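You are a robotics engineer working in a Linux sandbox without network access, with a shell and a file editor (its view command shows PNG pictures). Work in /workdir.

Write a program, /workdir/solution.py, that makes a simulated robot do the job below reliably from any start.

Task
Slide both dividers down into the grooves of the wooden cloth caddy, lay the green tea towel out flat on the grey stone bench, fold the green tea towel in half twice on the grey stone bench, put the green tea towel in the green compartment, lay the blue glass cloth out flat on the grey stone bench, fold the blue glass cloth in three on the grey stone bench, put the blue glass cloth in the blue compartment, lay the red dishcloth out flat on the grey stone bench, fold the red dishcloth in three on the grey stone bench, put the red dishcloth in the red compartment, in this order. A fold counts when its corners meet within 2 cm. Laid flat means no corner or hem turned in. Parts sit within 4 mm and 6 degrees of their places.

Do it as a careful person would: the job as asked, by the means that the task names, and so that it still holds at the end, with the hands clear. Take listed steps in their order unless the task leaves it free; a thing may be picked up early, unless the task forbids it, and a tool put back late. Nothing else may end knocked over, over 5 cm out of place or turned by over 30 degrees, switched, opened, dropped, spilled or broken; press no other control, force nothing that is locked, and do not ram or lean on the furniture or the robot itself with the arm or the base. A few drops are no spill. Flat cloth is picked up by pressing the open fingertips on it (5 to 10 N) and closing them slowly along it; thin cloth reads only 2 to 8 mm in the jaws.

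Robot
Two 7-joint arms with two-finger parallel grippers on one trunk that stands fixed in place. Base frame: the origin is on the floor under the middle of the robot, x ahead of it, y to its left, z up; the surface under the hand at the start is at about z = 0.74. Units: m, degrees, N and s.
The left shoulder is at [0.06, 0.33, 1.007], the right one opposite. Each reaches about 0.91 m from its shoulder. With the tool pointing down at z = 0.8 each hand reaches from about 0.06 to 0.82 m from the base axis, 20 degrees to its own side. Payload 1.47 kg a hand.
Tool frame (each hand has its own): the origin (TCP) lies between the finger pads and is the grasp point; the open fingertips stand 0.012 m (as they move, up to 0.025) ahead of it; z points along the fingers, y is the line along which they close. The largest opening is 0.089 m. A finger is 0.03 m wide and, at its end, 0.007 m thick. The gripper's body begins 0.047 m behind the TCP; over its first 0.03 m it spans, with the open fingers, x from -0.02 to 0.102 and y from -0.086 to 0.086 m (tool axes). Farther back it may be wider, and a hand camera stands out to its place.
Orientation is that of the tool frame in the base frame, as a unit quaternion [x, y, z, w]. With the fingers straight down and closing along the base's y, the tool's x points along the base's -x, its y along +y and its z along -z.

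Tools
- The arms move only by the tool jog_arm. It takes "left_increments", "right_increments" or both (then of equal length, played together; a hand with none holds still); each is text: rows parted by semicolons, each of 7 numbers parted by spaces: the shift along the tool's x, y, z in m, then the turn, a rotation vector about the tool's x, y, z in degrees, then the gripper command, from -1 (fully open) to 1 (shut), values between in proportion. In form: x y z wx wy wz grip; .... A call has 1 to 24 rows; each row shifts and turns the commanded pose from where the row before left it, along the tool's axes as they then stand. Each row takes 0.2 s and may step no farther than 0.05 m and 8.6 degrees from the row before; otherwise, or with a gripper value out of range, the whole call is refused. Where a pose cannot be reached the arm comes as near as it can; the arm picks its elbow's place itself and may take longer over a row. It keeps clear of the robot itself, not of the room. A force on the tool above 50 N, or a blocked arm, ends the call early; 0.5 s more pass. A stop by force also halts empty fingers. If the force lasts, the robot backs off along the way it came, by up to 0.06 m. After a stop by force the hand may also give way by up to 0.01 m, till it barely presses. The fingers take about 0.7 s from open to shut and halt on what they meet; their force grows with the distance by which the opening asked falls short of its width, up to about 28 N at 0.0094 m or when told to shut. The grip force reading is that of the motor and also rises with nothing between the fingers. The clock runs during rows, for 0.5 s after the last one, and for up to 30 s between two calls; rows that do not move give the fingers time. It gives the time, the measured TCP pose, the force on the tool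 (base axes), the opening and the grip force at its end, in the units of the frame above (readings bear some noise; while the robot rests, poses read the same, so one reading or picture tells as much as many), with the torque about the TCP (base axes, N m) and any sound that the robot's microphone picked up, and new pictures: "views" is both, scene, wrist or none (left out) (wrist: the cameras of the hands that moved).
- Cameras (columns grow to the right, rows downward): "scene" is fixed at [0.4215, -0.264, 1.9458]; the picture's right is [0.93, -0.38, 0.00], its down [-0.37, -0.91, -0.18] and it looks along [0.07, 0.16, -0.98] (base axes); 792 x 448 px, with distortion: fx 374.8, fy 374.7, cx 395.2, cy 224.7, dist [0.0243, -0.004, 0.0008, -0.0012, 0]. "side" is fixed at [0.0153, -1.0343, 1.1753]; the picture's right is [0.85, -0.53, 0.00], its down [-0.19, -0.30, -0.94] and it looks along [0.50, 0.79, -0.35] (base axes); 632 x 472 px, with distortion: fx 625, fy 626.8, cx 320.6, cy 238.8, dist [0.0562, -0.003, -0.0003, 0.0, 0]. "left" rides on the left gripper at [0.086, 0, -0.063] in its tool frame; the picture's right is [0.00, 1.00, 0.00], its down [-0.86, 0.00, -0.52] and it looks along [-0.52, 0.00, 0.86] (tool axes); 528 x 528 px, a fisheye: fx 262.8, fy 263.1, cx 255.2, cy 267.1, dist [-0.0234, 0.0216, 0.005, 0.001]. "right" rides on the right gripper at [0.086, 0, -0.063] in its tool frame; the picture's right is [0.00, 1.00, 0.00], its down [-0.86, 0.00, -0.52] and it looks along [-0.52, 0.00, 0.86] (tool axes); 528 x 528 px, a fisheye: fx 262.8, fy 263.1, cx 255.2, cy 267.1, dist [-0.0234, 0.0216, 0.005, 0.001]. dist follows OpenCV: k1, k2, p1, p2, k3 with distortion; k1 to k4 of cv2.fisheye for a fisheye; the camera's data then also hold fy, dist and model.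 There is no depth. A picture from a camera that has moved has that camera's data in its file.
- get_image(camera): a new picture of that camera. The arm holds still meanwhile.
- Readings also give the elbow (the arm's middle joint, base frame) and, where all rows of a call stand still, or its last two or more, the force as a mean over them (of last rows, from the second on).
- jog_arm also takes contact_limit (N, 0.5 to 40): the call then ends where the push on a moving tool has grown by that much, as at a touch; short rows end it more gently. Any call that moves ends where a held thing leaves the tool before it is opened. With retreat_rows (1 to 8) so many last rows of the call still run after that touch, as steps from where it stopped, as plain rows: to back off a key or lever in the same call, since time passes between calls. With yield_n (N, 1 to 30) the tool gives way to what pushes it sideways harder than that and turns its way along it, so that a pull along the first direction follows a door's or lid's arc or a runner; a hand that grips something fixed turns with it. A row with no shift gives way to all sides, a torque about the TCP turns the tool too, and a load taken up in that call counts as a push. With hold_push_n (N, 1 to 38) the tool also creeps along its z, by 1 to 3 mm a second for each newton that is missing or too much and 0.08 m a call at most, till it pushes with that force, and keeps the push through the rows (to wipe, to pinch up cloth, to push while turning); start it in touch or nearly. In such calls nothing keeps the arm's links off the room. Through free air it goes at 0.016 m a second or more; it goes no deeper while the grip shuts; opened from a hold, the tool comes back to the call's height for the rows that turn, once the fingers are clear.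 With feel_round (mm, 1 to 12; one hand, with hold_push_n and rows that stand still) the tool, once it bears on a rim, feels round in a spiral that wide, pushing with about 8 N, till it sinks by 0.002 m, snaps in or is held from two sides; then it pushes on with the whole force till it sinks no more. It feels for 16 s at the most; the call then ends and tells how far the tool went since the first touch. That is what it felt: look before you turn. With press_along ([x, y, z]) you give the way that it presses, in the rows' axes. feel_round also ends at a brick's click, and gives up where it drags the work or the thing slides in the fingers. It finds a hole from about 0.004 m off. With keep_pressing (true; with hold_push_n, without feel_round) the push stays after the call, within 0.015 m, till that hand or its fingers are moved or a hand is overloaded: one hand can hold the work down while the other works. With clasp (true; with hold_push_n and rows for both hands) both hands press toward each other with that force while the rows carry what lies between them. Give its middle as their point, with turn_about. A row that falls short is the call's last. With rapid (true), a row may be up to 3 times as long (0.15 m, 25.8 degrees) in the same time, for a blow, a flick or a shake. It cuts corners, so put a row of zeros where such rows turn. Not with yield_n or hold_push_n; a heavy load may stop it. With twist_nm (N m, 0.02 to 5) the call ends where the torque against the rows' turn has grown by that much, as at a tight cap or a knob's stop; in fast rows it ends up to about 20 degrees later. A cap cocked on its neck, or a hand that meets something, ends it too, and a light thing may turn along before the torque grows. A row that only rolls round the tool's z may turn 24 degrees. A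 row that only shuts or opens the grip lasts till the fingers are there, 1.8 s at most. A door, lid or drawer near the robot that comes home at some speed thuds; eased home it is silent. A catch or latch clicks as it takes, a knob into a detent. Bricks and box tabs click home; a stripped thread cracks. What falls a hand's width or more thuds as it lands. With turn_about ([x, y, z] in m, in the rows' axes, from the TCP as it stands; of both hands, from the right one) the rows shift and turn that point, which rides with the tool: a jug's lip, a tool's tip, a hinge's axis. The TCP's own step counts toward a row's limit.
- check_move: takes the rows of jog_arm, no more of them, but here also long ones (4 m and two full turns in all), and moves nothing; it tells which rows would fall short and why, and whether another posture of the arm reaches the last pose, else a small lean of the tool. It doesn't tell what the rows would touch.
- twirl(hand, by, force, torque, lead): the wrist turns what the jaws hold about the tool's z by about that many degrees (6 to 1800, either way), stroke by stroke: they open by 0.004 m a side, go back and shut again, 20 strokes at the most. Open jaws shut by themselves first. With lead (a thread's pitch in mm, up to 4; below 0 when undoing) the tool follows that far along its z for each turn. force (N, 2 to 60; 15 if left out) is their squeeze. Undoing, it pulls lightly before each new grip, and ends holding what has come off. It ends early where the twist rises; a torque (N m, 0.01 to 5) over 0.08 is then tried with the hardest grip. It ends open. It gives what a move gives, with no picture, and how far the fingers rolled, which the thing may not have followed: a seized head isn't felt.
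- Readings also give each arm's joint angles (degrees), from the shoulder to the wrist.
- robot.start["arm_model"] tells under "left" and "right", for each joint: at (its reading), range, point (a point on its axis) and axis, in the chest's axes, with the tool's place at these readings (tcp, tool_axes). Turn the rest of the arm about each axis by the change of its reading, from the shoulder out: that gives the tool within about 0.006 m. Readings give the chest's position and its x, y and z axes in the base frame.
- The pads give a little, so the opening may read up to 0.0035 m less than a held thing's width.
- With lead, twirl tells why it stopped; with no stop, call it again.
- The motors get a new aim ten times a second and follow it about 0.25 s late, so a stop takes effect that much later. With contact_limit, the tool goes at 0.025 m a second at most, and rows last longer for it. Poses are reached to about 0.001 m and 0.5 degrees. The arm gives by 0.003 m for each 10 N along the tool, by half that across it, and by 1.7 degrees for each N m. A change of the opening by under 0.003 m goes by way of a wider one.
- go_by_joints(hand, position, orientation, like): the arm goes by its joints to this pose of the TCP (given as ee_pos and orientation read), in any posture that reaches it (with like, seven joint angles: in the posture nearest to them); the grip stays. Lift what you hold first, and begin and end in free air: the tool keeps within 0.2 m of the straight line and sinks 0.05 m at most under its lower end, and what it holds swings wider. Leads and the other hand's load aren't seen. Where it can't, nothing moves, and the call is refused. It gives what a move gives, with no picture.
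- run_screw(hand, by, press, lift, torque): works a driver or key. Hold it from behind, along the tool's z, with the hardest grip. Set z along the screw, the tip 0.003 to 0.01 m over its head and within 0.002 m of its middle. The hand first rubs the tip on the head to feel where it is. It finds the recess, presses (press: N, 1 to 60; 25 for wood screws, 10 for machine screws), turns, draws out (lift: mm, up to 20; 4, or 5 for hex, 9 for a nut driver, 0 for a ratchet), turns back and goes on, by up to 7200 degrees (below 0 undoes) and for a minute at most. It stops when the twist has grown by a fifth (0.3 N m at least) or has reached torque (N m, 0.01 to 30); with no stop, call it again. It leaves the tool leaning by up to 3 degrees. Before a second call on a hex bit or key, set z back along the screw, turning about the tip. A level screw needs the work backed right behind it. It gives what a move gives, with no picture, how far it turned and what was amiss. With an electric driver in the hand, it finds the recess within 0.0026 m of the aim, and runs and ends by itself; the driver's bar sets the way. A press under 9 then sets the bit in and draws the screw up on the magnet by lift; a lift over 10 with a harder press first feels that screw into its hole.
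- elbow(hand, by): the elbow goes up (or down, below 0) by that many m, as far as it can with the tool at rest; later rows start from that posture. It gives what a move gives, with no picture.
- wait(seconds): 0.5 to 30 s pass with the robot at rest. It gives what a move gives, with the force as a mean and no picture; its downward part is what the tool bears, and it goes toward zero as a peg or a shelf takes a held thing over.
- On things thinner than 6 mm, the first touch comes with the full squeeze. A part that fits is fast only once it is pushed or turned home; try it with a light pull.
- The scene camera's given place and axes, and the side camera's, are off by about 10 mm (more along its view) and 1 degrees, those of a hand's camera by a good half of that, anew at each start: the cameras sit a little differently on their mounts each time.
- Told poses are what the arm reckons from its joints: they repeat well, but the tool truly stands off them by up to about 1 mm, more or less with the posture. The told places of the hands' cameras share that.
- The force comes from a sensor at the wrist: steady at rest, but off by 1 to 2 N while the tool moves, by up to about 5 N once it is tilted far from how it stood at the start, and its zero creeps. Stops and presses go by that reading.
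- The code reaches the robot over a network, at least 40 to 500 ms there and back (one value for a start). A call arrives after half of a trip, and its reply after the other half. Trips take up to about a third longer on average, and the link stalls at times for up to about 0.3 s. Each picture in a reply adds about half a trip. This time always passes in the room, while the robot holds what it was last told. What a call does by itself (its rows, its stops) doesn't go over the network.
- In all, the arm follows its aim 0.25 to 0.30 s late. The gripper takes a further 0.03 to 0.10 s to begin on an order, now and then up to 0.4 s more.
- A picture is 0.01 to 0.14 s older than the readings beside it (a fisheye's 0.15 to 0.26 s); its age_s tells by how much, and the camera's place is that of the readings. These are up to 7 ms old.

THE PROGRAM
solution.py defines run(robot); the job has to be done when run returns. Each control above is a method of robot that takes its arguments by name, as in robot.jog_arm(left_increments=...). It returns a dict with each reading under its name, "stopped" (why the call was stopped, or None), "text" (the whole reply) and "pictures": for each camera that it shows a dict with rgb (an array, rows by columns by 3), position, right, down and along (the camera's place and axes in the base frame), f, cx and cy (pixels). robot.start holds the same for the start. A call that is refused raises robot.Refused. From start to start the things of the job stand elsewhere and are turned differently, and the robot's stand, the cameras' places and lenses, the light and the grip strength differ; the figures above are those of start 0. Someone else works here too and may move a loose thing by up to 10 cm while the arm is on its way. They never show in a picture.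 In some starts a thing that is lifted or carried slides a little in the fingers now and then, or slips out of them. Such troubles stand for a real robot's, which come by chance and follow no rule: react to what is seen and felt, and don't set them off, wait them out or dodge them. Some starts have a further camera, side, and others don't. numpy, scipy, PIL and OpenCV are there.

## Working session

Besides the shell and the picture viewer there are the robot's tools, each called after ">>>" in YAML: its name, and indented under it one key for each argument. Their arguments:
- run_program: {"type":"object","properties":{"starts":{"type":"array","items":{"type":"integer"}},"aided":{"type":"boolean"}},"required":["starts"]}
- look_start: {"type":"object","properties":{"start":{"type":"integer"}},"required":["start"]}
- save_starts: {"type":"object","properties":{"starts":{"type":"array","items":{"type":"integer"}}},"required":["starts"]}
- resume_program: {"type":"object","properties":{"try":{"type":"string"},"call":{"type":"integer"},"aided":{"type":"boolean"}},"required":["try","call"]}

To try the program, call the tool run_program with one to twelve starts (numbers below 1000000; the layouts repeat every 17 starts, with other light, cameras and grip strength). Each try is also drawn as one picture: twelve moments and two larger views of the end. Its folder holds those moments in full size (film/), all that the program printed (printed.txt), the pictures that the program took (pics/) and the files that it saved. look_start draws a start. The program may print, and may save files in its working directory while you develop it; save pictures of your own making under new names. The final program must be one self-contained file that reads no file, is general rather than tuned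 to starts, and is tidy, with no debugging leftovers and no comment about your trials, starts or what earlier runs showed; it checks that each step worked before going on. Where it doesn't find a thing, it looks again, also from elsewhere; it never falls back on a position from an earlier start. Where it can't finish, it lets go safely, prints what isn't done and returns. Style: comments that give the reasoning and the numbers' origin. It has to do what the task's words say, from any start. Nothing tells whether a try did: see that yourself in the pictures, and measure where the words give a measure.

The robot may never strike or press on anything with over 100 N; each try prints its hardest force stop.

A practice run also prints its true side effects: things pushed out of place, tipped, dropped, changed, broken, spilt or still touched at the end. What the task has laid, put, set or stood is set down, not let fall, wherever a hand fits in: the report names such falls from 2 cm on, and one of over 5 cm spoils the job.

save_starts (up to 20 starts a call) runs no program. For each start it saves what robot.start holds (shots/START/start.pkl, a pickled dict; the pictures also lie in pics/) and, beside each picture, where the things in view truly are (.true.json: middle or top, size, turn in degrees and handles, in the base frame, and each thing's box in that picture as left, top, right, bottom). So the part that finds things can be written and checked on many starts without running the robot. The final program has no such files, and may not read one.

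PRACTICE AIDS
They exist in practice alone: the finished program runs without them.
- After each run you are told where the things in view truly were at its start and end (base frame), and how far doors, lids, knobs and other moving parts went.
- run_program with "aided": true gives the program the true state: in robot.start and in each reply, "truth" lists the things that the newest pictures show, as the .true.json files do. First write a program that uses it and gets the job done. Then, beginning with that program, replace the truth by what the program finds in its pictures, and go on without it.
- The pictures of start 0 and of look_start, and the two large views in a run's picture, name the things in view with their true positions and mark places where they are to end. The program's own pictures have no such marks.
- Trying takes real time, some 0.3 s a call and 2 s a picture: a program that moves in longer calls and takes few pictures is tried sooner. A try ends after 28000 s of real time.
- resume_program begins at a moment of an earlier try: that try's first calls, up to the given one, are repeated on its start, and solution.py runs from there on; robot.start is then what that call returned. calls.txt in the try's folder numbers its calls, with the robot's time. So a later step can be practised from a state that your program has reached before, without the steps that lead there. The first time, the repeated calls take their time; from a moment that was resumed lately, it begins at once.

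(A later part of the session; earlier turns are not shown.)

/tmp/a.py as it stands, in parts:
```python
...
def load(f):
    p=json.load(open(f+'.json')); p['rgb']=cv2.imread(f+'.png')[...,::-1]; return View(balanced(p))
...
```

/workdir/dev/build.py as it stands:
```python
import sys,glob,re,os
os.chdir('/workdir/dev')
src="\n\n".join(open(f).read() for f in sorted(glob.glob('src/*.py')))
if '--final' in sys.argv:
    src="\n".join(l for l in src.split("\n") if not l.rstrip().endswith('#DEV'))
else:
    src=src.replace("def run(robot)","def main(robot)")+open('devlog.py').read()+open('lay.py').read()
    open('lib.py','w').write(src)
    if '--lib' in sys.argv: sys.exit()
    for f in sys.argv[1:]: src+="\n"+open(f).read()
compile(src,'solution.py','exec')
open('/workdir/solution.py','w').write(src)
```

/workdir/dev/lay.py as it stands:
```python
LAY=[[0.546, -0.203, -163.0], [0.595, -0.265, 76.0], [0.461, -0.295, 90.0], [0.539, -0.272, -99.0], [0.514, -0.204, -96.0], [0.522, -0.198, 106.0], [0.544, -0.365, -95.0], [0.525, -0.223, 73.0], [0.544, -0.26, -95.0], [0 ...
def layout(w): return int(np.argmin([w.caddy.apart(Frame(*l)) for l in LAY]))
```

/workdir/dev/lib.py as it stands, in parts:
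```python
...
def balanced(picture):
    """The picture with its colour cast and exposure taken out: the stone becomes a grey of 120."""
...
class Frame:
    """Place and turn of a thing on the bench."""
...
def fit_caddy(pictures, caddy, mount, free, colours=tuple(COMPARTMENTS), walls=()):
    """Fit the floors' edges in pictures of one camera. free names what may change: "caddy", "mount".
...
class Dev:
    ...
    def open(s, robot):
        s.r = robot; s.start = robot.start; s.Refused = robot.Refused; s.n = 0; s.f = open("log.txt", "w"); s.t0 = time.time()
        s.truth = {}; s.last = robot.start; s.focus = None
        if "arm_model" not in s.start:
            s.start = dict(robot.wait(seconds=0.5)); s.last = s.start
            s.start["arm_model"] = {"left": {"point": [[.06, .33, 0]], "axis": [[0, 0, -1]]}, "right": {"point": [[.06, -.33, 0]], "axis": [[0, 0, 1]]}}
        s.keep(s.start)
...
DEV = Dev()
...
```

```bash
cd /workdir/dev; grep -n "TROUBLE\|^depth\|seated\|fit caddy\|^bench\|BOARD\|STOP\|stop" ../runs/044_start135/log.txt | cut -c1-170 | head -70; cat src/c_caddy.py | sed -n 1,150p
```

```text
26:fit caddy [  0.4171  -0.2742 182.2415  -0.0026   0.0041  -0.0101   0.0006   0.4336  -0.828 ] n [209. 516.] median miss 0.165
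41:fit caddy [  0.4151  -0.2737 182.1827  -0.0026   0.0041  -0.0101   0.0006   0.4336  -0.828 ] n [ 99. 206.] median miss 0.134
42:fit caddy [  0.4151  -0.2737 182.1827   0.0102   0.0035   0.0076   1.7271  -1.5485  -1.3945] n [ 98. 298.] median miss 0.907
57:fit caddy [  0.4149  -0.2735 182.2095  -0.0026   0.0041  -0.0101   0.0006   0.4336  -0.828 ] n [100. 208.] median miss 0.139
58:fit caddy [  0.4149  -0.2735 182.2095   0.011    0.0046   0.0077   1.9375  -1.6824  -1.4574] n [ 96. 293.] median miss 0.928
73:fit caddy [  0.4151  -0.2733 182.2172  -0.0026   0.0041  -0.0101   0.0006   0.4336  -0.828 ] n [100. 206.] median miss 0.135
74:fit caddy [  0.4151  -0.2733 182.2172   0.0104   0.0035   0.0074   1.8121  -1.62    -1.4052] n [ 99. 290.] median miss 0.984
80:bench 0.22700000000000012 0.7980000000000006 0.5480000000000006
108:fit caddy [  0.4163  -0.2773 182.3741  -0.0026   0.0041  -0.0101   0.0006   0.4336  -0.828 ] n [ 42. 136.] median miss 0.235
115:depth 0 0.0005 off [ 0.0002 -0.0005] tilt torque 0.01
118:depth 0.0015 0.0037 off [-0.0003  0.    ] tilt torque 0.29
121:depth 0.0025 0.0049 off [ 0.0008 -0.0004] tilt torque 0.21
124:depth 0.0035 0.009 off [-0.0008 -0.0003] tilt torque 0.01
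127:depth 0.0045 0.0142 off [0.0007 0.0008] tilt torque 0.01
128:#60 jog_arm {'right_increments': 1, 'contact_limit': 6} real 3/135 sim 106.7 STOP stopped in row 1 (right hand): the force on the tool changed by as much as was asked
130:depth end 0.04580000000000006
139:fit caddy [  0.4196  -0.275  180.9237  -0.0026   0.0041  -0.0101   0.0006   0.4336  -0.828 ] n [101. 205.] median miss 0.127
141:seated? (array([0.0006, 0.0066]), 2.42)
143:seated? (array([0.0144, 0.0096]), 0.14)
166:BOARD [ 0.42   -0.3122  0.788 ] [-0.9983 -0.0555  0.0168] [[0.421, -0.308, 0.767], [0.442, -0.6, 0.766]]
175:BOARD gap 0.0048 0.0
178:#81 jog_arm {'right_increments': 2, 'contact_limit': 8} real 3/182 sim 141.6 STOP stopped in row 2 (right hand): the force on the tool changed by as much as was asked
210:depth 0 0.0008 off [-0.0006 -0.0011] tilt torque 0.12
213:depth 0.0015 0.004 off [ 0.0006 -0.0001] tilt torque 0.06
216:depth 0.0025 0.0056 off [0.0003 0.0001] tilt torque 0.33
219:depth 0.0035 0.0052 off [ 0.0005 -0.0002] tilt torque 0.17
222:depth 0.0045 0.0088 off [-0.0003  0.0002] tilt torque 0.08
225:depth 0.0045 0.015 off [-0.0005 -0.0005] tilt torque 0.01
226:#102 jog_arm {'right_increments': 1, 'contact_limit': 6} real 3/232 sim 180.5 STOP stopped in row 1 (right hand): the force on the tool changed by as much as was aske
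228:depth end 0.04530000000000012
237:fit caddy [  0.425   -0.2711 179.3646  -0.0026   0.0041  -0.0101   0.0006   0.4336  -0.828 ] n [100. 205.] median miss 0.115
239:seated? (array([0.0004, 0.0077]), 2.81)
241:seated? (array([0.0206, 0.0096]), 0.23)
264:BOARD [ 0.424  -0.3097  0.7887] [-0.9993 -0.0371  0.0044] [[0.425, -0.306, 0.767], [0.442, -0.6, 0.766]]
273:BOARD gap 0.0048 -0.030000000000000002
276:#123 jog_arm {'right_increments': 2, 'contact_limit': 8} real 3/285 sim 220.1 STOP stopped in row 2 (right hand): the force on the tool changed by as much as was aske
302:fit caddy [  0.4238  -0.272  178.9752  -0.0026   0.0041  -0.0101   0.0006   0.4336  -0.828 ] n [ 41. 139.] median miss 0.159
309:depth 0 0.0011 off [-0.0002  0.0004] tilt torque 0.11
312:depth 0.0015 0.0016 off [ 0.0007 -0.0003] tilt torque 0.34
315:depth 0.0025 0.0015 off [ 0.0001 -0.0001] tilt torque 0.19
318:depth 0.0035 0.0031 off [-0.0006 -0.0002] tilt torque 0.04
321:depth 0.0045 0.0034 off [0.0002 0.0006] tilt torque 0.2
324:depth 0.0045 0.0052 off [-0.0001 -0.0014] tilt torque 0.25
327:depth 0.0045 0.0072 off [-0.0006  0.0012] tilt torque 0.34
328:TROUBLE the divider does not enter its grooves
333:#147 jog_arm {'right_increments': 2, 'contact_limit': 8} real 4/356 sim 268.5 STOP stopped in row 2 (right hand): the force on the tool changed by as much as was aske
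343:fit caddy [  0.4278  -0.2757 180.8593  -0.0026   0.0041  -0.0101   0.0006   0.4336  -0.828 ] n [102. 246.] median miss 0.114
344:seated? None
346:seated? (array([0.0214, 0.0092]), 0.04)
378:depth 0 0.0011 off [-0.0005  0.    ] tilt torque 0.07
381:depth 0.0015 0.0025 off [ 0.0009 -0.0003] tilt torque 0.43
384:depth 0.0025 0.0023 off [-0.0006  0.    ] tilt torque 0.34
387:depth 0.0035 0.0049 off [-0.  0.] tilt torque 0.39
390:depth 0.0045 0.0057 off [0.0009 0.    ] tilt torque 0.39
393:depth 0.0045 0.0074 off [-0.0002  0.0003] tilt torque 0.42
396:depth 0.0045 0.0075 off [-0.0006 -0.0007] tilt torque 0.42
397:TROUBLE the divider does not enter its grooves
402:#175 jog_arm {'right_increments': 2, 'contact_limit': 8} real 3/421 sim 325.8 STOP stopped in row 2 (right hand): the force on the tool changed by as much as was aske
412:fit caddy [  0.4237  -0.276  180.6677  -0.0026   0.0041  -0.0101   0.0006   0.4336  -0.828 ] n [102. 246.] median miss 0.115
413:seated? None
415:seated? (array([0.0164, 0.0095]), 0.37)
441:fit caddy [  0.4222  -0.2765 180.8438  -0.0026   0.0041  -0.0101   0.0006   0.4336  -0.828 ] n [ 41. 127.] median miss 0.165
448:depth 0 -0.0005 off [-0.0005 -0.0002] tilt torque 0.18
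451:depth 0.0015 0.0006 off [0.0003 0.0003] tilt torque 0.04
454:depth 0.0025 0.0024 off [-0.0003 -0.0004] tilt torque 0.12
457:depth 0.0035 0.0025 off [0.0002 0.0002] tilt torque 0.04
460:depth 0.0045 0.0053 off [-0.0003 -0.0002] tilt torque 0.33
463:depth 0.0045 0.0071 off [-0.      0.0003] tilt torque 0.34
466:depth 0.0045 0.0096 off [ 0.0001 -0.0001] tilt torque 0.18
467:TROUBLE the divider does not enter its grooves
# ---------------------------------------------------------------- the caddy

# The caddy's make, in its own axes: u runs along the dividers, v from the red end to the green.
CADDY_HALF = np.array([0.152, 0.210])
CADDY_WALL = 0.006
CADDY_FLOOR = BENCH_Z + 0.005
CADDY_RIM = BENCH_Z + 0.050
COMPARTMENTS = {"green": (0.1188, 0.170), "blue": (-0.0286, 0.112), "red": (-0.1477, 0.112)}  # middle, width in v
GROOVES = (0.0305, -0.0882)
LINING_HALF_LENGTH = 0.1365  # the coloured floors end short of the walls ...
LINING_INSET = 0.002  # ... and of the dividers


class Frame:
    """Place and turn of a thing on the bench."""

    def __init__(self, x, y, yaw):
        self.centre, self.yaw = np.array([x, y], float), float(yaw)
        self.u = heading(yaw)
        self.v = across(self.u)

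    def to_base(self, uv):
        return self.centre + np.asarray(uv, float) @ np.array([self.u, self.v])

    def to_own(self, xy):
        return (np.asarray(xy, float)[..., :2] - self.centre) @ np.array([self.u, self.v]).T

    def apart(self, other, period=360.0):
        """How far points 0.15 m from the middle differ between the two."""
        return norm(self.centre - other.centre) + 0.15 * abs(np.radians(wrap(self.yaw - other.yaw, period)))


def woodiness(rgb):
    r, g, b = np.moveaxis(np.asarray(rgb, np.float32), -1, 0)
    return np.minimum(g - b, 3 * (r - g) + 0.1 * r) / (r + 8)


def best_match(grid, layers, template, yaws, half):
    """Slide and turn template(uv) over the layers; gives the best frame and its score."""
    count = int(half / grid.cell)
    offsets = np.stack(np.meshgrid(*[np.arange(-count, count + 1) * grid.cell] * 2, indexing="ij"), axis=-1)
    layers = cv2.copyMakeBorder(layers.astype(np.float32), *[count] * 4, cv2.BORDER_CONSTANT)
    best = (None, -np.inf)
    for yaw in yaws:
        weights = template(Frame(0, 0, yaw).to_own(offsets)).astype(np.float32)
        score = cv2.matchTemplate(layers, weights, cv2.TM_CCORR) / weights[weights > 0].sum()
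        peak = np.unravel_index(score.argmax(), score.shape)
        if score[peak] > best[1]:
            best = (Frame(*grid.xy[peak], yaw), float(score[peak]))
    return best


def spot_caddy(view, near=None):
    """The caddy to about 5 mm, by its three floors and its rim; None if it is not in the picture."""
    def template(uv):
        beyond = (np.abs(uv) - CADDY_HALF).max(axis=-1)
        floors = [(np.abs(uv[..., 0]) < LINING_HALF_LENGTH) & (np.abs(uv[..., 1] - middle) < width / 2 - LINING_INSET)
                  for middle, width in COMPARTMENTS.values()]
        rim = 3.0 * (np.abs(beyond + 0.004) < 0.005) - 2.0 * (np.abs(beyond - 0.009) < 0.005)
        return np.stack([np.where(f, 1.0, -0.5 * (beyond < 0.02)) for f in floors] + [rim], axis=-1)

    def search(low, high, cell, yaws):
        grid = Grid(low, high, CADDY_FLOOR, cell)
        floor, rim = view.sample(grid.points), view.sample(at(grid.xy, CADDY_RIM))
        layers = np.stack([tint(floor, c) > 0.14 for c in COMPARTMENTS] + [woodiness(rim) > 0.12], axis=-1)
        return best_match(grid, layers, template, yaws, 0.28)

    if near is None:
        frame, _ = search((0.1, -0.9), (1.0, 0.9), 0.01, np.arange(0, 360, 5))
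    else:
        frame, _ = search(near.centre - 0.42, near.centre + 0.42, 0.01, near.yaw + np.arange(-40, 41, 5))
    frame, score = search(frame.centre - 0.3, frame.centre + 0.3, 0.004, frame.yaw + np.arange(-5, 6, 1))
    DEV.log("spot caddy", frame.centre, frame.yaw, round(score, 2))  #DEV
    return frame if score > 0.22 else None


def lining_edges(view, caddy, reach, colours, walls):
    """Where the edges of the coloured floors show, looked for within reach of where caddy puts them.
    walls: v of the dividers that stand in it. Gives the model's points and normals, and the pixels."""
    steps = np.linspace(-reach, reach, 41)
    eye, found = caddy.to_own(view.position), []
    for colour in colours:
        middle, width = COMPARTMENTS[colour]
        half = np.array([LINING_HALF_LENGTH, width / 2 - LINING_INSET])
        sides = [(np.array([0, middle]) + n * half + across(n) * t, n)
                 for n in np.array([[1.0, 0], [-1, 0], [0, 1], [0, -1]])
                 for t in np.arange(0.015 - abs(across(n) @ half), abs(across(n) @ half) - 0.014, 0.006)]
        uv, normal = (np.array(a) for a in zip(*sides))
        # The line of sight has to leave by the open top without crossing a wall or a divider.
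        at_rim = uv + (eye - uv) * (CADDY_RIM - CADDY_FLOOR) / (view.position[2] - CADDY_FLOOR)
        keep = (np.abs(at_rim) < CADDY_HALF - CADDY_WALL - 0.003).all(axis=1)
        for v in walls:
            keep &= (at_rim[:, 1] - v) * np.sign(uv[:, 1] - v) > 0.007
        keep &= view.sees(at(caddy.to_base(uv), CADDY_FLOOR))
        if not keep.any():
            continue
        uv, normal = uv[keep], normal[keep]
        profile = view.sample(at(caddy.to_base(uv[:, None] + steps[:, None] * normal[:, None]), CADDY_FLOOR))
        inner, outer = profile[:, :6].mean(axis=1), profile[:, -6:].mean(axis=1)
        keep = (tint(inner, colour) > 0.14) & (tint(outer, colour) < 0.1)
        if keep.sum() < 5:
            continue
        # The share of floor colour in each sample, blind to how brightly the wood is lit.
        wood = unit(np.median(outer[keep], axis=0))
        own = inner - np.outer(inner @ wood, wood)
        share = np.einsum("nsc,nc->ns", profile, own) / ((own ** 2).sum(axis=1)[:, None] + 1e-6)
        offset = (np.clip(2 * share - 0.5, 0, 1).mean(axis=1) - 0.5) * (2 * reach * 41 / 40)
        pixels = view.pixels(at(caddy.to_base(uv + offset[:, None] * normal), CADDY_FLOOR))
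        found.append(np.hstack([uv, normal, pixels])[keep])
    found = np.vstack(found) if found else np.zeros((0, 6))
    return found[:, :2], found[:, 2:4], found[:, 4:]


def fit_caddy(pictures, caddy, mount, free, colours=tuple(COMPARTMENTS), walls=()):
    """Fit the floors' edges in pictures of one camera. free names what may change: "caddy", "mount".
    Gives both, or None where the edges do not fit."""
    # The mounts are off by some 5 to 10 mm and 0.5 to 1 degree; a tight prior holds a part fixed.
    spread = np.r_[np.array([0.05, 0.05, 10]) * (1 if "caddy" in free else 1e-5),
                   np.repeat([0.006, 0.6], 3) * (1 if "mount" in free else 1e-4)]
    first = np.r_[caddy.centre, caddy.yaw, mount]

    def misses(z):
        x, out = first + z * spread, []
        for picture, (uv, normal, seen) in zip(pictures, edges):
            view, frame = View(picture, x[3:]), Frame(*x[:3])
            a, b = (view.pixels(at(frame.to_base(p), CADDY_FLOOR)) for p in (uv, uv + 0.002 * normal[:, ::-1]))
            along = (b - a) / (np.linalg.norm(b - a, axis=1, keepdims=True) + 1e-9)
            out.append((seen - a)[:, 0] * along[:, 1] - (seen - a)[:, 1] * along[:, 0])
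        return np.concatenate(out + [0.2 * z])

    z = np.zeros(9)
    for reach in (0.016, 0.009, 0.006, 0.006):
        x = first + z * spread
        edges = [lining_edges(View(p, x[3:]), Frame(*x[:3]), reach, colours, walls) for p in pictures]
        normals = np.abs(np.vstack([e[1] for e in edges]))
        if normals.sum(axis=0).min() < 6:
            return None
        z = least_squares(misses, z, loss="soft_l1", f_scale=0.3, max_nfev=25).x
    x = first + z * spread
    DEV.log("fit caddy", x, "n", normals.sum(axis=0), "median miss", np.median(np.abs(misses(z))).round(3))  #DEV
    return (Frame(*x[:3]), x[3:]) if np.median(np.abs(misses(z))) < 0.6 else None


# ---------------------------------------------------------------- the dividers and the bench

DIVIDER_HALF_LENGTH = 0.1445
DIVIDER_HEIGHT = 0.045
DIVIDER_TOP = BENCH_Z + 0.049  # as it stands in its tray
TRAY_HALF = np.array([0.165, 0.05])
BENCH_DEPTH = 0.564
```

```bash
cd /workdir/dev; sed -n 98,145p ../runs/044_start135/log.txt | cut -c1-200; cat pv.py; python3 pv.py ../runs/044_start135 16 66 left,right; ls ../runs/044_start135/pics | head -20
```

```text
#48 jog_arm {'right_increments': 1, 'contact_limit': 4} real 2/103 sim 84.4
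      r [0.4418, -0.5552, 0.7829] F [0.1, 0.2, 0.2] T [-0.02, 0.0, 0.01] gap 0.0299 0.1 elb [ 0.16 -0.39  1.28] [-32  14   2 134   0  32 -28]
#49 jog_arm {'right_increments': 1} real 1/104 sim 85.7
      r [0.4414, -0.5554, 0.7826] F [-0.2, 0.0, 0.1] T [0.0, -0.04, 0.0] gap 0.0048 26.0 elb [ 0.16 -0.39  1.28] [-32  14   2 134   0  32 -28]
#50 jog_arm {'right_increments': 4} real 1/105 sim 87.1
      r [0.4404, -0.5548, 0.8429] F [0.0, 0.2, -0.5] T [-0.02, -0.01, 0.0] gap 0.0048 26.3 elb [ 0.13 -0.37  1.29] [-32   6   1 133   0  42 -29]
#51 jog_arm {'right_increments': 9} real 3/108 sim 89.6
      r [0.4159, -0.3039, 0.8426] F [0.1, -0.2, -0.7] T [0.04, 0.01, 0.0] gap 0.0048 26.2 elb [ 0.06 -0.31  1.3 ] [-14 -10  18 150   5  40  -2]
#52 get_image {'camera': 'right'} real 1/110 sim 89.6
spot caddy [ 0.4151 -0.2773] 182.21717676130766 0.79
fit caddy [  0.4163  -0.2773 182.3741  -0.0026   0.0041  -0.0101   0.0006   0.4336  -0.828 ] n [ 42. 136.] median miss 0.235
#53 jog_arm {'right_increments': 1, 'contact_limit': 5} real 2/112 sim 91.5
      r [0.4176, -0.3082, 0.8312] F [-0.2, 0.0, -0.1] T [0.01, -0.02, 0.01] gap 0.0048 26.4 elb [ 0.07 -0.32  1.3 ] [-14  -8  18 150   4  37  -2]
#54 jog_arm {'right_increments': 1} real 1/113 sim 92.3
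      r [0.4177, -0.3081, 0.8311] F [-0.1, -0.2, -0.3] T [0.04, -0.02, 0.01] gap 0.0048 26.9 elb [ 0.07 -0.32  1.3 ] [-14  -8  18 150   4  37  -1]
#55 jog_arm {'right_increments': 4, 'hold_push_n': 2} real 2/115 sim 93.8
      r [0.4173, -0.3073, 0.8285] F [-0.3, -0.1, -0.6] T [0.01, -0.01, 0.0] gap 0.0048 26.5 elb [ 0.08 -0.32  1.3 ] [-14  -7  18 150   4  37  -2]
depth 0 0.0005 off [ 0.0002 -0.0005] tilt torque 0.01
#56 jog_arm {'right_increments': 10, 'hold_push_n': 2} real 3/118 sim 96.4
      r [0.4178, -0.3078, 0.8253] F [-0.9, 0.7, 4.5] T [-0.04, 0.29, 0.01] gap 0.0048 26.3 elb [ 0.08 -0.32  1.3 ] [-14  -7  18 151   3  36  -1]
depth 0.0015 0.0037 off [-0.0003  0.    ] tilt torque 0.29
#57 jog_arm {'right_increments': 10, 'hold_push_n': 2} real 5/122 sim 99.0
      r [0.4167, -0.3074, 0.8241] F [-0.9, 1.7, 1.1] T [0.12, 0.22, 0.22] gap 0.0051 26.2 elb [ 0.08 -0.32  1.3 ] [-14  -7  18 150   4  36  -2]
depth 0.0025 0.0049 off [ 0.0008 -0.0004] tilt torque 0.21
#58 jog_arm {'right_increments': 10, 'hold_push_n': 2} real 4/127 sim 101.7
      r [0.4183, -0.3075, 0.82] F [-0.4, 1.3, -0.7] T [0.1, 0.01, 0.22] gap 0.0051 25.8 elb [ 0.08 -0.32  1.3 ] [-14  -6  18 151   3  34  -1]
depth 0.0035 0.009 off [-0.0008 -0.0003] tilt torque 0.01
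#59 jog_arm {'right_increments': 10, 'hold_push_n': 2} real 5/132 sim 104.3
      r [0.4169, -0.3086, 0.8148] F [-0.7, 1.8, -0.7] T [0.05, -0.01, 0.26] gap 0.0051 26.4 elb [ 0.09 -0.32  1.3 ] [-14  -5  18 151   3  34  -1]
depth 0.0045 0.0142 off [0.0007 0.0008] tilt torque 0.01
#60 jog_arm {'right_increments': 1, 'contact_limit': 6} real 3/135 sim 106.7 STOP stopped in row 1 (right hand): the force on the tool changed by as much as was asked; the commanded pose now lies on t
      r [0.4181, -0.3079, 0.7832] F [0.1, 1.0, -0.1] T [0.05, -0.07, 0.17] gap 0.0051 26.5 elb [ 0.12 -0.33  1.3 ] [-14   1  18 152  -1  27   2]
depth end 0.04580000000000006
#61 jog_arm {'right_increments': 1} real 1/136 sim 107.7
      r [0.4176, -0.3084, 0.783] F [0.1, 0.0, 0.0] T [0.01, 0.0, 0.01] gap 0.0299 0.0 elb [ 0.12 -0.33  1.3 ] [-14   1  18 152  -1  27   2]
#62 jog_arm {'right_increments': 2} real 1/138 sim 108.8
      r [0.4171, -0.3085, 0.8596] F [0.1, -0.4, -0.2] T [0.07, 0.0, 0.0] gap 0.0299 0.0 elb [ 0.05 -0.31  1.3 ] [-13 -12  17 149   5  43  -2]
#63 jog_arm {'right_increments': 4} real 1/139 sim 110.2
      r [0.374, -0.2502, 1.0009] F [0.0, 0.0, -0.2] T [0.01, 0.0, 0.01] gap 0.0884 0.0 elb [-0.05 -0.3   1.28] [ -7 -32  18 139  10  72   2]
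#64 get_image {'camera': 'right'} real 1/141 sim 110.2
spot caddy [ 0.4203 -0.2773] 181.3740924949214 0.9
fit caddy [  0.4196  -0.275  180.9237  -0.0026   0.0041  -0.0101   0.0006   0.4336  -0.828 ] n [101. 205.] median miss 0.127
fit divider [ 0.4196 -0.3121] 183.34 ends -0.14449999999999996 0.1410000000000003
seated? (array([0.0006, 0.0066]), 2.42)
fit divider [ 0.404  -0.1966] 181.06 ends -0.12099999999999994 0.1445000000000003
seated? (array([0.0144, 0.0096]), 0.14)
#65 go_by_joints {'hand': 'right', 'position': [0.40067396892136553, -0.5739390100431522, 1.01], 'like': [-35.5774591510729, 10.0, 0.0, 100.0, 0.0, 80.0, -32.5774591510729], 'orientation': [0.99965732
      r [0.3998, -0.5746, 1.0094] F [-0.5, 0.2, 0.3] T [-0.02, -0.07, 0.0] gap 0.0884 0.0 elb [ 0.05 -0.33  1.3 ] [-35 -11  -1 122   0  69 -33]
import sys,glob,pickle,cv2,numpy as np
d=glob.glob(f'../runs/{sys.argv[1]}*')[0]; a,b=int(sys.argv[2]),int(sys.argv[3]); cams=sys.argv[4:] or ['left','right']; ims=[]
for f in sorted(glob.glob(d+'/p*.pkl')):
    k=f.split('/')[-1][1:-4]
    if a<=int(k[:4])<=b and k[5:] in cams:
        im=cv2.resize(cv2.imdecode(pickle.load(open(f,'rb'))['pic']['rgb'],1)[40:-40,40:-40],(270,270)); cv2.putText(im,k,(2,14),0,.5,(0,255,255),1); ims.append(im)
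ims=ims[:15]
while len(ims)%5: ims.append(ims[0]*0)
cv2.imwrite('/tmp/m.png',np.vstack([np.hstack(ims[i:i+5]) for i in range(0,len(ims),5)]))
000_left.json
000_left.png
000_right.json
000_right.png
000_scene.json
000_scene.png
000_side.json
000_side.png
004_left.json
004_left.png
006_left.json
006_left.png
009_right.json
009_right.png
011_right.json
011_right.png
014_right.json
014_right.png
016_right.json
016_right.pngTraceback (most recent call last):
  File "/workdir/dev/pv.py", line 9, in <module>
    cv2.imwrite('/tmp/m.png',np.vstack([np.hstack(ims[i:i+5]) for i in range(0,len(ims),5)]))
                             ~~~~~~~~~^^^^^^^^^^^^^^^^^^^^^^^^^^^^^^^^^^^^^^^^^^^^^^^^^^^^^^
    return _nx.concatenate(arrs, 0, dtype=dtype, casting=casting)
           ~~~~~~~~~~~~~~~^^^^^^^^^^^^^^^^^^^^^^^^^^^^^^^^^^^^^^^
ValueError: need at least one array to concatenate
```

```bash
cd /workdir/dev; for d in ../runs/044_* ../runs/039_* ../runs/036_*; do echo "$(basename $d) $(grep 'fit caddy' $d/log.txt | head -8 | awk '{printf "%s ", $NF}') | $(grep '^depth' $d/log.txt | awk '{if($2=="end")printf "| "; else printf "%d ", $3*1000}' | cut -c1-90)"; done
```

```text
044_start131 0.147 0.127 0.127 0.314 0.252 0.733 0.772 0.278  | 0 4 9 14 | 0 3 10 15 20 24 | 
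044_start132 0.129 0.109 0.254 0.127 0.191 0.428 0.217 0.233  | 1 2 4 9 14 | 0 1 2 4 6 8 9 -14 -14 -14 -14 -14 -14 -14 0 5 11 16 | 
044_start133 0.139 0.115 0.187 0.176 0.199 0.186 0.793 0.124  | 1 5 9 14 | 0 0 0 4 7 12 | 
044_start134 0.142 0.118 0.15 0.12 0.308 0.206 0.446 0.193  | 1 5 13 | 1 5 13 | 
044_start135 0.165 0.134 0.907 0.139 0.928 0.135 0.984 0.235  | 0 3 4 9 14 | 0 4 5 5 8 15 | 1 1 1 3 3 5 7 1 2 2 4 5 7 7 0 0 2 2 5 7 9 -1 0 0 3 4 5 8 2 3 5
044_start136 0.18 0.145 0.227 0.18 0.2 1.034 0.26 0.335  | 1 7 15 | 1 8 15 | 
044_start137 0.108 0.145 0.159 0.159 0.251 1.373 0.265 0.384  | 2 5 9 14 | 2 4 9 16 | 
044_start138 0.109 0.099 0.188 0.216 0.214 0.154 0.368 0.229  | 0 3 8 13 | 0 3 9 14 | 
044_start139 0.151 0.193 0.162 0.254 0.337 1.562 0.446 0.227  | 0 0 5 11 17 | 1 4 8 14 | 
044_start140 0.192 0.268 0.199 0.307 0.445 0.645 0.352 0.121  | 0 0 2 6 10 17 | 0 0 2 5 10 15 | 
044_start141 0.112 0.1 0.196 0.239 0.16 0.267 0.33 0.318  | 1 8 15 | 0 8 12 | 
044_start142 0.142 0.115 0.202 0.095 0.112 0.104 0.266 0.248  | 0 3 5 10 17 | 1 4 11 15 | 
039_start105 0.156 0.17 0.204 0.476 0.3 0.299 0.378 0.563  | 0 6 13 | 0 2 7 12 | 
039_start106 0.148 0.127 0.13 0.196 0.344 0.146 0.541 0.225  | 0 3 5 11 15 | 1 7 13 | 
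039_start107 0.11 0.147 0.105 0.247 0.161 2.516 0.256 0.499  | 1 7 13 | 1 11 18 | 
039_start108 0.12 0.128 0.137 0.264 0.275 0.163 0.317 0.167  | 0 2 2 7 12 | 1 3 7 12 | 
039_start109 0.12 0.13 0.283 0.156 0.199 0.976 0.267 0.323  | 0 5 11 16 | 0 5 11 17 | 
039_start110 0.139 0.182 0.158 0.201 0.274 0.536 0.643 0.118  | 1 5 11 17 | 1 2 5 11 16 | 
039_start111 0.122 0.104 0.134 0.158 0.168 1.512 0.253 0.271  | 1 6 12 | 2 10 16 | 
039_start112 0.133 0.091 0.207 0.464 0.334 1.792 0.144 0.255  | -2 0 2 8 14 | 1 4 8 14 | 
039_start114 0.156 0.151 0.192 0.164 0.314 1.029 0.804 0.254  | 1 4 11 20 | 1 6 15 | 
039_start115 0.131 0.109 0.288 0.212 0.389 0.208 0.891 0.113  | 1 7 13 | 1 10 17 | 
039_start118 0.165 0.122 0.152 0.213 0.184 0.536 0.193 0.361  | 1 4 6 11 16 | 1 6 12 | 
039_start119 0.182 0.133 0.157 0.274 0.187 0.535 2.269 0.24  | 0 5 10 17 | 0 3 3 3 5 7 11 1 6 12 | 
036_start100 0.146 0.11 0.289 0.211 0.231 0.247 0.604 0.484  | 2 4 5 4 6 11 16 | 0 3 3 4 7 10 15 | 
036_start101 0.197 0.127 0.266 0.162 0.129 0.175 0.249  | 0 3 6 11 15 | 1 3 7 12 | 
036_start102 0.138 0.138 0.241 0.284 0.344 0.374 0.549 0.369  | 1 5 9 14 19 | 0 7 12 17 | 
036_start103 0.118 0.087 0.146 0.193 0.203 0.239 0.723 0.191  | 1 4 2 4 8 13 | 0 4 6 10 13 | 
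036_start104 0.117 0.11 0.341 0.19 0.231 0.323 0.29 0.32  | 0 9 15 | 1 4 9 16 | 
036_start93 0.163 0.14 0.129 0.21 0.614 0.141 0.149 0.211  | 0 1 1 1 2 3 3 1 2 1 4 8 14 | -2 -2 1 6 11 16 | 
036_start94 0.103 0.154 0.184 0.111 0.069 0.152 0.298 0.22  | 1 2 3 8 13 | 1 0 4 7 12 | 
036_start95 0.12 0.127 0.177 0.218 0.306 0.32 0.257 0.521  | 0 0 3 10 16 | 1 1 5 10 18 26 | 
036_start96 0.185 0.115 0.189 0.097 0.196 0.244 0.394 0.175  | 2 7 14 | 2 10 17 | 
036_start97 0.167 0.13 0.357 0.159 0.189 0.325 0.386 0.157  | 0 4 4 6 12 | 1 4 7 13 | 
036_start98 0.139 0.095 0.106 0.272 0.509 0.446  | 1 9 15 | 0 4 8 14 | 
036_start99 0.137 0.097 0.178 0.181 0.388 0.392 0.251 0.237  | 1 4 7 13 | 1 2 2 3 5 8 10 0 0 0 0 2 3 7 0 4 8 13 | 
```

```bash
cd /workdir/dev; cat src/b_vision.py | sed -n 1,60p; sed -n 150,260p src/c_caddy.py; ls ../runs/044_start135/p00* | head -20; python3 - <<'E'
import pickle
d=pickle.load(open('/workdir/runs/044_start135/p0009_right.pkl','rb'))
print(d.keys(), d['pic'].keys())
print([t for t in d.get('truth',[]) if 'caddy' in str(t)][:1])
E
```

```text
# ---------------------------------------------------------------- pictures

class View:
    """A picture with its camera. mount (shift in m, turn in degrees, in the camera's own axes)
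    corrects the told place of the camera."""

    def __init__(self, picture, mount=np.zeros(6)):
        self.picture, self.rgb = picture, picture["rgb"]
        told = np.array([picture[k] for k in ("right", "down", "along")], float).T
        told = Rotation.from_matrix(told).as_matrix()
        self.position = np.asarray(picture["position"], float) + told @ mount[:3]
        self.axes = told @ turned(mount[3:])
        self.fisheye = picture.get("model") == "fisheye"

    def pixels(self, points):
        """Columns and rows of points in the base frame; far off the picture for what is not in view."""
        pic = self.picture
        q = (np.asarray(points, float) - self.position) @ self.axes
        k = np.r_[pic.get("dist", []), np.zeros(5)]
        off_axis = np.hypot(q[..., 0], q[..., 1]) + 1e-12
        angle = np.arctan2(off_axis, q[..., 2])
        if self.fisheye:
            a2 = angle ** 2
            scale = angle * (1 + a2 * (k[0] + a2 * (k[1] + a2 * (k[2] + a2 * k[3])))) / off_axis
            x, y = q[..., 0] * scale, q[..., 1] * scale
        else:
            depth = np.maximum(q[..., 2], 1e-3)
            u, v = q[..., 0] / depth, q[..., 1] / depth
            r2 = u * u + v * v
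            scale = 1 + r2 * (k[0] + r2 * (k[1] + r2 * k[4]))
            x = u * scale + 2 * k[2] * u * v + k[3] * (r2 + 2 * u * u)
            y = v * scale + 2 * k[3] * u * v + k[2] * (r2 + 2 * v * v)
        out = np.stack([pic["f"] * x + pic["cx"], pic.get("fy", pic["f"]) * y + pic["cy"]], axis=-1)
        out[angle > 1.05] = -1000  # the fisheye's picture circle ends about 61 degrees off its axis
        return out

    def sample(self, points, layer=None):
        """The picture (or a layer of its size) at a two-dimensional array of points."""
        layer = self.rgb if layer is None else layer
        return cv2.remap(layer.astype(np.float32), self.pixels(points).astype(np.float32), None, cv2.INTER_LINEAR)

    def sees(self, points):
        """Which points are in the picture and, for a hand's camera, above the fingers in it."""
        px = self.pixels(points)
        rows, columns = self.rgb.shape[:2]
        last_row = self.picture["cy"] + 0.10 * self.picture["f"] if self.fisheye else rows - 2
        return (px[..., 0] > 1) & (px[..., 0] < columns - 2) & (px[..., 1] > 1) & (px[..., 1] < last_row)


class Grid:
    """A patch of a level plane, for seeing pictures from straight above. Rows go along x."""

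    def __init__(self, low, high, z, cell):
        self.low, self.cell = np.array(low, float), cell
        x, y = (np.arange(low[i], high[i], cell) for i in (0, 1))
        self.xy = np.stack(np.meshgrid(x, y, indexing="ij"), axis=-1)
        self.points = at(self.xy, z)

    def value(self, layer, xy):
        index = (np.asarray(xy) - self.low) / self.cell
BENCH_DEPTH = 0.564


def spot_tray(view, caddy, near=None):
    """The pink tray, on the right hand's half of the bench, to about 1 cm; None if it is not in the picture."""
    def template(uv):
        beyond = (np.abs(uv) - TRAY_HALF).max(axis=-1)
        return np.where(beyond < 0, 1.0, -1.0 * (beyond < 0.03))

    low, high = ((0.1, -1.0), (1.0, 0.0)) if near is None else (near.centre - 0.35, near.centre + 0.35)
    grid = Grid(low, high, BENCH_Z + 0.01, 0.006)
    r, g, b = np.moveaxis(view.sample(grid.points), -1, 0)
    # Pink has more red and more blue than green; stone, wood and the red cloth lack the one or the other.
    pink = (r > 1.2 * g) & (r < 1.95 * g) & (b > 0.92 * g) & (r > 1.08 * b) & (r > 35)
    pink &= (np.abs(caddy.to_own(grid.xy)) > CADDY_HALF).any(axis=-1)
    frame, score = best_match(grid, pink, template, np.arange(0, 180, 3), 0.21)
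    DEV.log("spot tray", frame.centre, frame.yaw, round(score, 2))  #DEV
    return frame if score > 0.3 else None


def fit_divider(view, guess, top):
    """The bright top edge of an upright divider, within 12 mm of guess and seen from above, or None."""
    frame = guess
    for reach in (0.012, 0.004):
        u, v = np.arange(-0.18, 0.1801, 0.0005), np.arange(-0.02, 0.0201, 0.00025)
        uv = np.stack(np.meshgrid(u, v, indexing="ij"), axis=-1)
        white = view.sample(at(frame.to_base(uv), top)).min(axis=-1)
        smooth = ndimage.gaussian_filter(white, (6, 4))
        # A 5 mm edge stands out against what lies 6 mm (24 samples) to either side.
        ridge = smooth - np.maximum(np.roll(smooth, 24, axis=1), np.roll(smooth, -24, axis=1))
        rows = np.flatnonzero(np.abs(u) < 0.125)[::10]
        peaks = np.where(np.abs(v) < reach, ridge[rows], -np.inf).argmax(axis=1)
        if np.median(ridge[rows, peaks] / (smooth[rows, peaks] + 5)) < 0.15:
            return None
        middles = []
        for row, peak in zip(rows, peaks):
            band = slice(peak - 20, peak + 21)
            above = np.clip((smooth[row, band] - smooth[row, peak]) / max(ridge[row, peak], 1) + 0.6, 0, 0.3)
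            middles.append(v[band] @ above / above.sum())
        slope, offset = least_squares(lambda x: x[0] * u[rows] + x[1] - middles, [0, np.median(middles)],
                                      loss="soft_l1", f_scale=2e-4).x
        line = ndimage.map_coordinates(white, [np.arange(len(u)), (slope * u + offset - v[0]) / 0.00025],
                                       order=1, mode="nearest")
        # Whatever is darker than the white edge counts alike, so that only its own ends stand out.
        level = np.median(line[rows])
        rise = ndimage.gaussian_filter1d(np.maximum(line / level, 0.72), 3, order=1)
        shifts = np.arange(-0.03, 0.03, 0.0002)
        ends = np.interp(shifts - DIVIDER_HALF_LENGTH, u, rise) - np.interp(shifts + DIVIDER_HALF_LENGTH, u, rise)
        shift = shifts[ends.argmax()]
        frame = Frame(*frame.to_base([shift, offset + slope * shift]), frame.yaw + np.degrees(np.arctan(slope)))
    DEV.log("fit divider", frame.centre, round(frame.yaw, 2), "ends", u[:140][rise[:140].argmax()], u[-140:][rise[-140:].argmin()])  #DEV
    return frame


def spot_board(view, low, high, upright):
    """The two ends of a loose divider, as they show at half the caddy's height, or None.
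    upright: the frames of the dividers that stand where they should."""
    # It is brighter than the stone's 120, and warmer than the stone and the walls.
    white = ((view.rgb.min(axis=-1) > 135) & (view.rgb[..., 0] > 1.01 * view.rgb[..., 2])).astype(np.uint8)
    for frame in upright:
        for xy in frame.to_base(np.linspace([-0.15, 0], [0.15, 0], 80)):
            cv2.line(white, *view.pixels([at(xy, CADDY_FLOOR), at(xy, CADDY_RIM)]).astype(int).tolist(), 0, 11)
    grid = Grid(low, high, BENCH_Z + 0.025, 0.003)
    cream = (view.sample(grid.points, cv2.medianBlur(white, 3)) > 0.3) & view.sees(grid.points)

    def template(uv):
        return (np.abs(uv[..., 0]) < 0.14) * ((np.abs(uv[..., 1]) < 0.004) - 0.5 * (np.abs(np.abs(uv[..., 1]) - 0.05) < 0.004))

    frame, score = best_match(grid, cream, template, np.arange(0, 180, 2), 0.16)
    DEV.log("spot board", frame.centre, frame.yaw, round(score, 2)); DEV.img("board", np.hstack([view.sample(grid.points), 255 * cream[..., None].repeat(3, -1)]))  #DEV
    if score < 0.25:
        return None
    line = (np.abs(frame.to_own(grid.xy)) < [0.14, 0.004]).all(axis=-1)
    labels = ndimage.label(cream & (np.abs(frame.to_own(grid.xy)) < [0.2, 0.06]).all(axis=-1), np.ones((3, 3)))[0]
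    points = grid.xy[np.isin(labels, labels[line]) & (labels > 0)]
    middle, direction = fit_line(points)
    return at(middle + np.outer(np.percentile((points - middle) @ direction, [1, 99]), direction), BENCH_Z + 0.025)


def locate_board(views, ends):
    """Middle and direction of a board's long axis, from how its ends show in two views, one from either side."""
    normals = [unit(np.cross(*(pair - view.position))) for view, pair in zip(views, ends)]
    # Each view puts the axis in one plane, and its sight lines to the ends cross the other view's plane there.
    points = [view.position + (end - view.position) * ((other.position - view.position) @ normal) / ((end - view.position) @ normal)
              for view, pair, other, normal in zip(views, ends, views[::-1], normals[::-1]) for end in pair]
    return np.mean(points, axis=0), unit(np.cross(*normals))


def bench_limits(across_view, end_view):
    """x of the bench's front edge and of the wall behind it, from a view across the bench, and y of
    the wall at its left end, from a view toward that."""
    grid = Grid((0.12, -0.1), (1.05, 0.8), BENCH_Z, 0.003)
    x, y = grid.xy[:, 0, 0], grid.xy[0, :, 1]

    def profile(view, where, axis):
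        """The typical colour along one axis of the bench; the median passes over what lies on it."""
        hidden = np.repeat(~(view.sees(grid.points) & where)[..., None], 3, axis=-1)
        line = np.ma.median(np.ma.masked_array(view.sample(grid.points) + 3, hidden), axis=axis)
        known = np.flatnonzero((~hidden[..., 0]).sum(axis=axis) > 15)
        return np.array([np.interp(np.arange(len(line)), known, line.data[known, c]) for c in range(3)])

    def wall_foot(r, g, b):
        """A wall's foot is a dark crease, beyond which the hue turns from greenish to bluish."""
        return 2 * ndimage.gaussian_filter1d(np.log(g), 3, order=2) + ndimage.gaussian_filter1d(np.log(b / g), 3, order=1)

    along_x = profile(across_view, (y < 0.3)[None, :], 1)
    front = x[np.where((x > 0.18) & (x < 0.45), ndimage.gaussian_filter1d(along_x[1], 1.5, order=1), -np.inf).argmax()]
    back = x[np.where(np.abs(x - front - BENCH_DEPTH) < 0.03, wall_foot(*along_x), -np.inf).argmax()]
    along_y = profile(end_view, ((x > front + 0.02) & (x < back - 0.02))[:, None], 0)
    left = y[np.where(y > 0.42, wall_foot(*along_y), -np.inf).argmax()]
    return float(front + 0.006), float(back - 0.012), float(left - 0.012)  # less the width of the blur
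../runs/044_start135/p0000_left.pkl
../runs/044_start135/p0000_right.pkl
../runs/044_start135/p0000_scene.pkl
../runs/044_start135/p0000_side.pkl
../runs/044_start135/p0003_left.pkl
../runs/044_start135/p0005_left.pkl
../runs/044_start135/p0007_right.pkl
../runs/044_start135/p0009_right.pkl
../runs/044_start135/p0011_right.pkl
../runs/044_start135/p0013_right.pkl
../runs/044_start135/p0016_left.pkl
../runs/044_start135/p0018_left.pkl
../runs/044_start135/p0021_right.pkl
../runs/044_start135/p0024_left.pkl
../runs/044_start135/p0026_left.pkl
../runs/044_start135/p0029_right.pkl
../runs/044_start135/p0032_left.pkl
../runs/044_start135/p0034_left.pkl
../runs/044_start135/p0037_right.pkl
../runs/044_start135/p0039_right.pkl
dict_keys(['pic', 'read', 'truth', 'mount']) dict_keys(['position', 'right', 'down', 'along', 'f', 'cx', 'cy', 'fy', 'dist', 'model', 'age_s', 'rgb'])
['wooden cloth caddy']
```

```bash
cd /workdir/dev; python3 build.py --lib >/dev/null; ls *.py | tr '\n' ' '; cat > cal1.py <<'E'
import sys,glob,pickle,cv2,numpy as np
import lib as L
from lib import *
np.set_printoptions(precision=4,suppress=True,linewidth=200)
L.DEV.log=lambda *a: print('   ',*a)
def load(f):
    d=pickle.load(open(f,'rb')); p=d['pic']; p['rgb']=cv2.imdecode(p['rgb'],1)[...,::-1].copy(); return d
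d='/workdir/runs/044_start135/'
for k in ('0000_scene','0007_right','0009_right','0011_right','0013_right','0016_left','0018_left','0021_right','0052_right','0064_right'):
    x=load(d+'p'+k+'.pkl'); t=x['truth'].get('wooden cloth caddy'); print(k,[{a:b for a,b in u.items() if a not in('box','size','name')} for u in t][:1] if t else None)
E
python3 cal1.py | cut -c1-300
```

```text
b58.py b60.py base0.py build.py crop.py devlog.py e1.py e2.py e3.py e4.py e5.py e6.py e7.py e8.py ear.py ed.py f1.py f1f.py f1m.py fake.py fake2.py fg.py fl2.py flatset.py fz.py g2.py g3.py gath.py kin0.py lay.py lg.py lib.py m3.py mf.py mg.py mk.py mont.py mont2.py mz.py oh.py oh2.py one.py p0.py p1.py pat.py pitch.py pv.py res.py rlib.py st.py t.py t_inc.py t_oh.py tg.py tipdata.py tools.py trk.py two.py wr.py wr2.py wr3.py x1.py x10.py x11.py x12.py x13.py x14.py x15.py x2.py x3.py x4.py x5.py x6.py x7.py x8.py x9.py xlib.py z2.py z3.py zt.py 0000_scene [{'centre': [0.418, -0.272, 0.765], 'yaw': -179.0, 'tilt': 0, 'foot_top_z': [0.74, 0.79]}]
0007_right [{'centre': [0.418, -0.272, 0.765], 'yaw': -179.0, 'tilt': 0, 'foot_top_z': [0.74, 0.79]}]
0009_right [{'centre': [0.418, -0.272, 0.765], 'yaw': -179.0, 'tilt': 0, 'foot_top_z': [0.74, 0.79]}]
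0011_right [{'centre': [0.418, -0.272, 0.765], 'yaw': -179.0, 'tilt': 0, 'foot_top_z': [0.74, 0.79]}]
0013_right [{'centre': [0.418, -0.272, 0.765], 'yaw': -179.0, 'tilt': 0, 'foot_top_z': [0.74, 0.79]}]
0016_left [{'centre': [0.418, -0.272, 0.765], 'yaw': -179.0, 'tilt': 0, 'foot_top_z': [0.74, 0.79]}]
0018_left [{'centre': [0.418, -0.272, 0.765], 'yaw': -179.0, 'tilt': 0, 'foot_top_z': [0.74, 0.79]}]
0021_right [{'centre': [0.418, -0.272, 0.765], 'yaw': -179.0, 'tilt': 0, 'foot_top_z': [0.74, 0.79]}]
0052_right [{'centre': [0.418, -0.272, 0.765], 'yaw': -179.0, 'tilt': 0, 'foot_top_z': [0.74, 0.79]}]
0064_right [{'centre': [0.421, -0.271, 0.765], 'yaw': 180.0, 'tilt': 0, 'foot_top_z': [0.74, 0.79]}]
```

```bash
cd /workdir/dev; cat > cal1.py <<'E'
import sys,glob,pickle,cv2,numpy as np
import lib as L
from lib import *
np.set_printoptions(precision=4,suppress=True,linewidth=200)
L.DEV.log=lambda *a: print('   ',*a)
def load(f):
    d=pickle.load(open(f,'rb')); p=d['pic']; p['rgb']=cv2.imdecode(p['rgb'],1)[...,::-1].copy(); return d
d='/workdir/runs/044_start135/'
P={int(k[:4]):balanced(load(d+'p'+k+'.pkl')['pic']) for k in ('0007_right','0009_right','0011_right','0013_right','0016_left','0018_left','0021_right','0029_right','0052_right')}
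print({k:p['age_s'] for k,p in P.items()})
c=Frame(0.4171,-0.2742,182.2); m=np.array([-0.0026,0.0041,-0.0101,0.0006,0.4336,-0.828])
for s in ((9,11,13),(7,9,11,13,21),(7,9,13,21),(7,9,11,21),(7,11,13,21),(9,21),(7,9,21)):
    print(s); fit_caddy([P[k] for k in s],c,m*0.5,("caddy","mount"))
print('left'); fit_caddy([P[16],P[18]],c,np.zeros(6),("caddy","mount"))
print('left true'); fit_caddy([P[16],P[18]],Frame(0.418,-0.272,181),np.zeros(6),("mount",))
print('right true'); 
for k in (7,9,11,13,21): fit_caddy([P[k]],Frame(0.418,-0.272,181),m*0.5,("mount",))
fit_caddy([P[k] for k in (9,11,13)],Frame(0.418,-0.272,181),m*0.5,("mount",))
cv2.imwrite('/tmp/m.png',np.hstack([P[k]['rgb'][...,::-1] for k in (9,11,13)]))
E
python3 cal1.py | cut -c1-300
```

```text
{7: 0.188, 9: 0.202, 11: 0.19, 13: 0.195, 16: 0.183, 18: 0.155, 21: 0.22, 29: 0.209, 52: 0.194}
(9, 11, 13)
    fit caddy [  0.4171  -0.2742 182.2198  -0.0026   0.0043  -0.01     0.0505   0.4226  -0.8116] n [210. 516.] median miss 0.179
(7, 9, 11, 13, 21)
    fit caddy [  0.4168  -0.2736 181.539   -0.004    0.0041  -0.0103   0.0146   0.1159  -0.2273] n [405. 928.] median miss 0.168
(7, 9, 13, 21)
    fit caddy [  0.4172  -0.2732 181.1321  -0.0034   0.0035  -0.0105  -0.1129  -0.1572   0.0838] n [353. 739.] median miss 0.202
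(7, 9, 11, 21)
    fit caddy [  0.4174  -0.2741 181.1581  -0.0033   0.003   -0.011   -0.066   -0.1455   0.0267] n [339. 805.] median miss 0.164
(7, 11, 13, 21)
    fit caddy [  0.4166  -0.2735 181.5349  -0.0039   0.0041  -0.0103   0.0081   0.0803  -0.2449] n [312. 723.] median miss 0.136
(9, 21)
    fit caddy [  0.4127  -0.2635 181.1644  -0.0007   0.0126  -0.0048  -0.0711  -0.1584   0.0223] n [192. 411.] median miss 0.127
(7, 9, 21)
    fit caddy [  0.4101  -0.2657 180.9343   0.0021   0.0109  -0.0057  -0.114   -0.2451   0.2348] n [288. 615.] median miss 0.121
left
    fit caddy [  0.417   -0.274  180.5875   0.0025  -0.004    0.008    0.7586  -0.3055  -0.1398] n [107. 308.] median miss 0.174
left true
    fit caddy [  0.418   -0.272  181.      -0.0005  -0.003    0.0094   1.1592   0.1937  -0.3942] n [107. 308.] median miss 0.311
right true
    fit caddy [  0.418   -0.272  181.      -0.0063   0.0047  -0.0097  -0.0758  -0.0161   0.2639] n [ 96. 205.] median miss 0.096
    fit caddy [  0.418   -0.272  181.      -0.003    0.0047  -0.0096   0.0323  -0.3071   0.1461] n [ 93. 205.] median miss 0.123
    fit caddy [  0.418   -0.272  181.      -0.0058   0.0035  -0.0108   0.2532  -0.169    0.1805] n [ 51. 189.] median miss 0.102
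    fit caddy [  0.418   -0.272  181.      -0.0047   0.0034  -0.0109   0.0743   0.0059   0.4626] n [ 66. 123.] median miss 0.185
    fit caddy [  0.418   -0.272  181.      -0.0061   0.0038  -0.01    -0.207    0.0059   0.2601] n [100. 205.] median miss 0.113
    fit caddy [  0.418   -0.272  181.      -0.0076   0.0007  -0.0116  -0.5798   0.1325   0.4383] n [208. 513.] median miss 0.326[ WARN:0@3.829] global loadsave.cpp:1063 imwrite_ Unsupported depth image for selected encoder is fallbacked to CV_8U.
```

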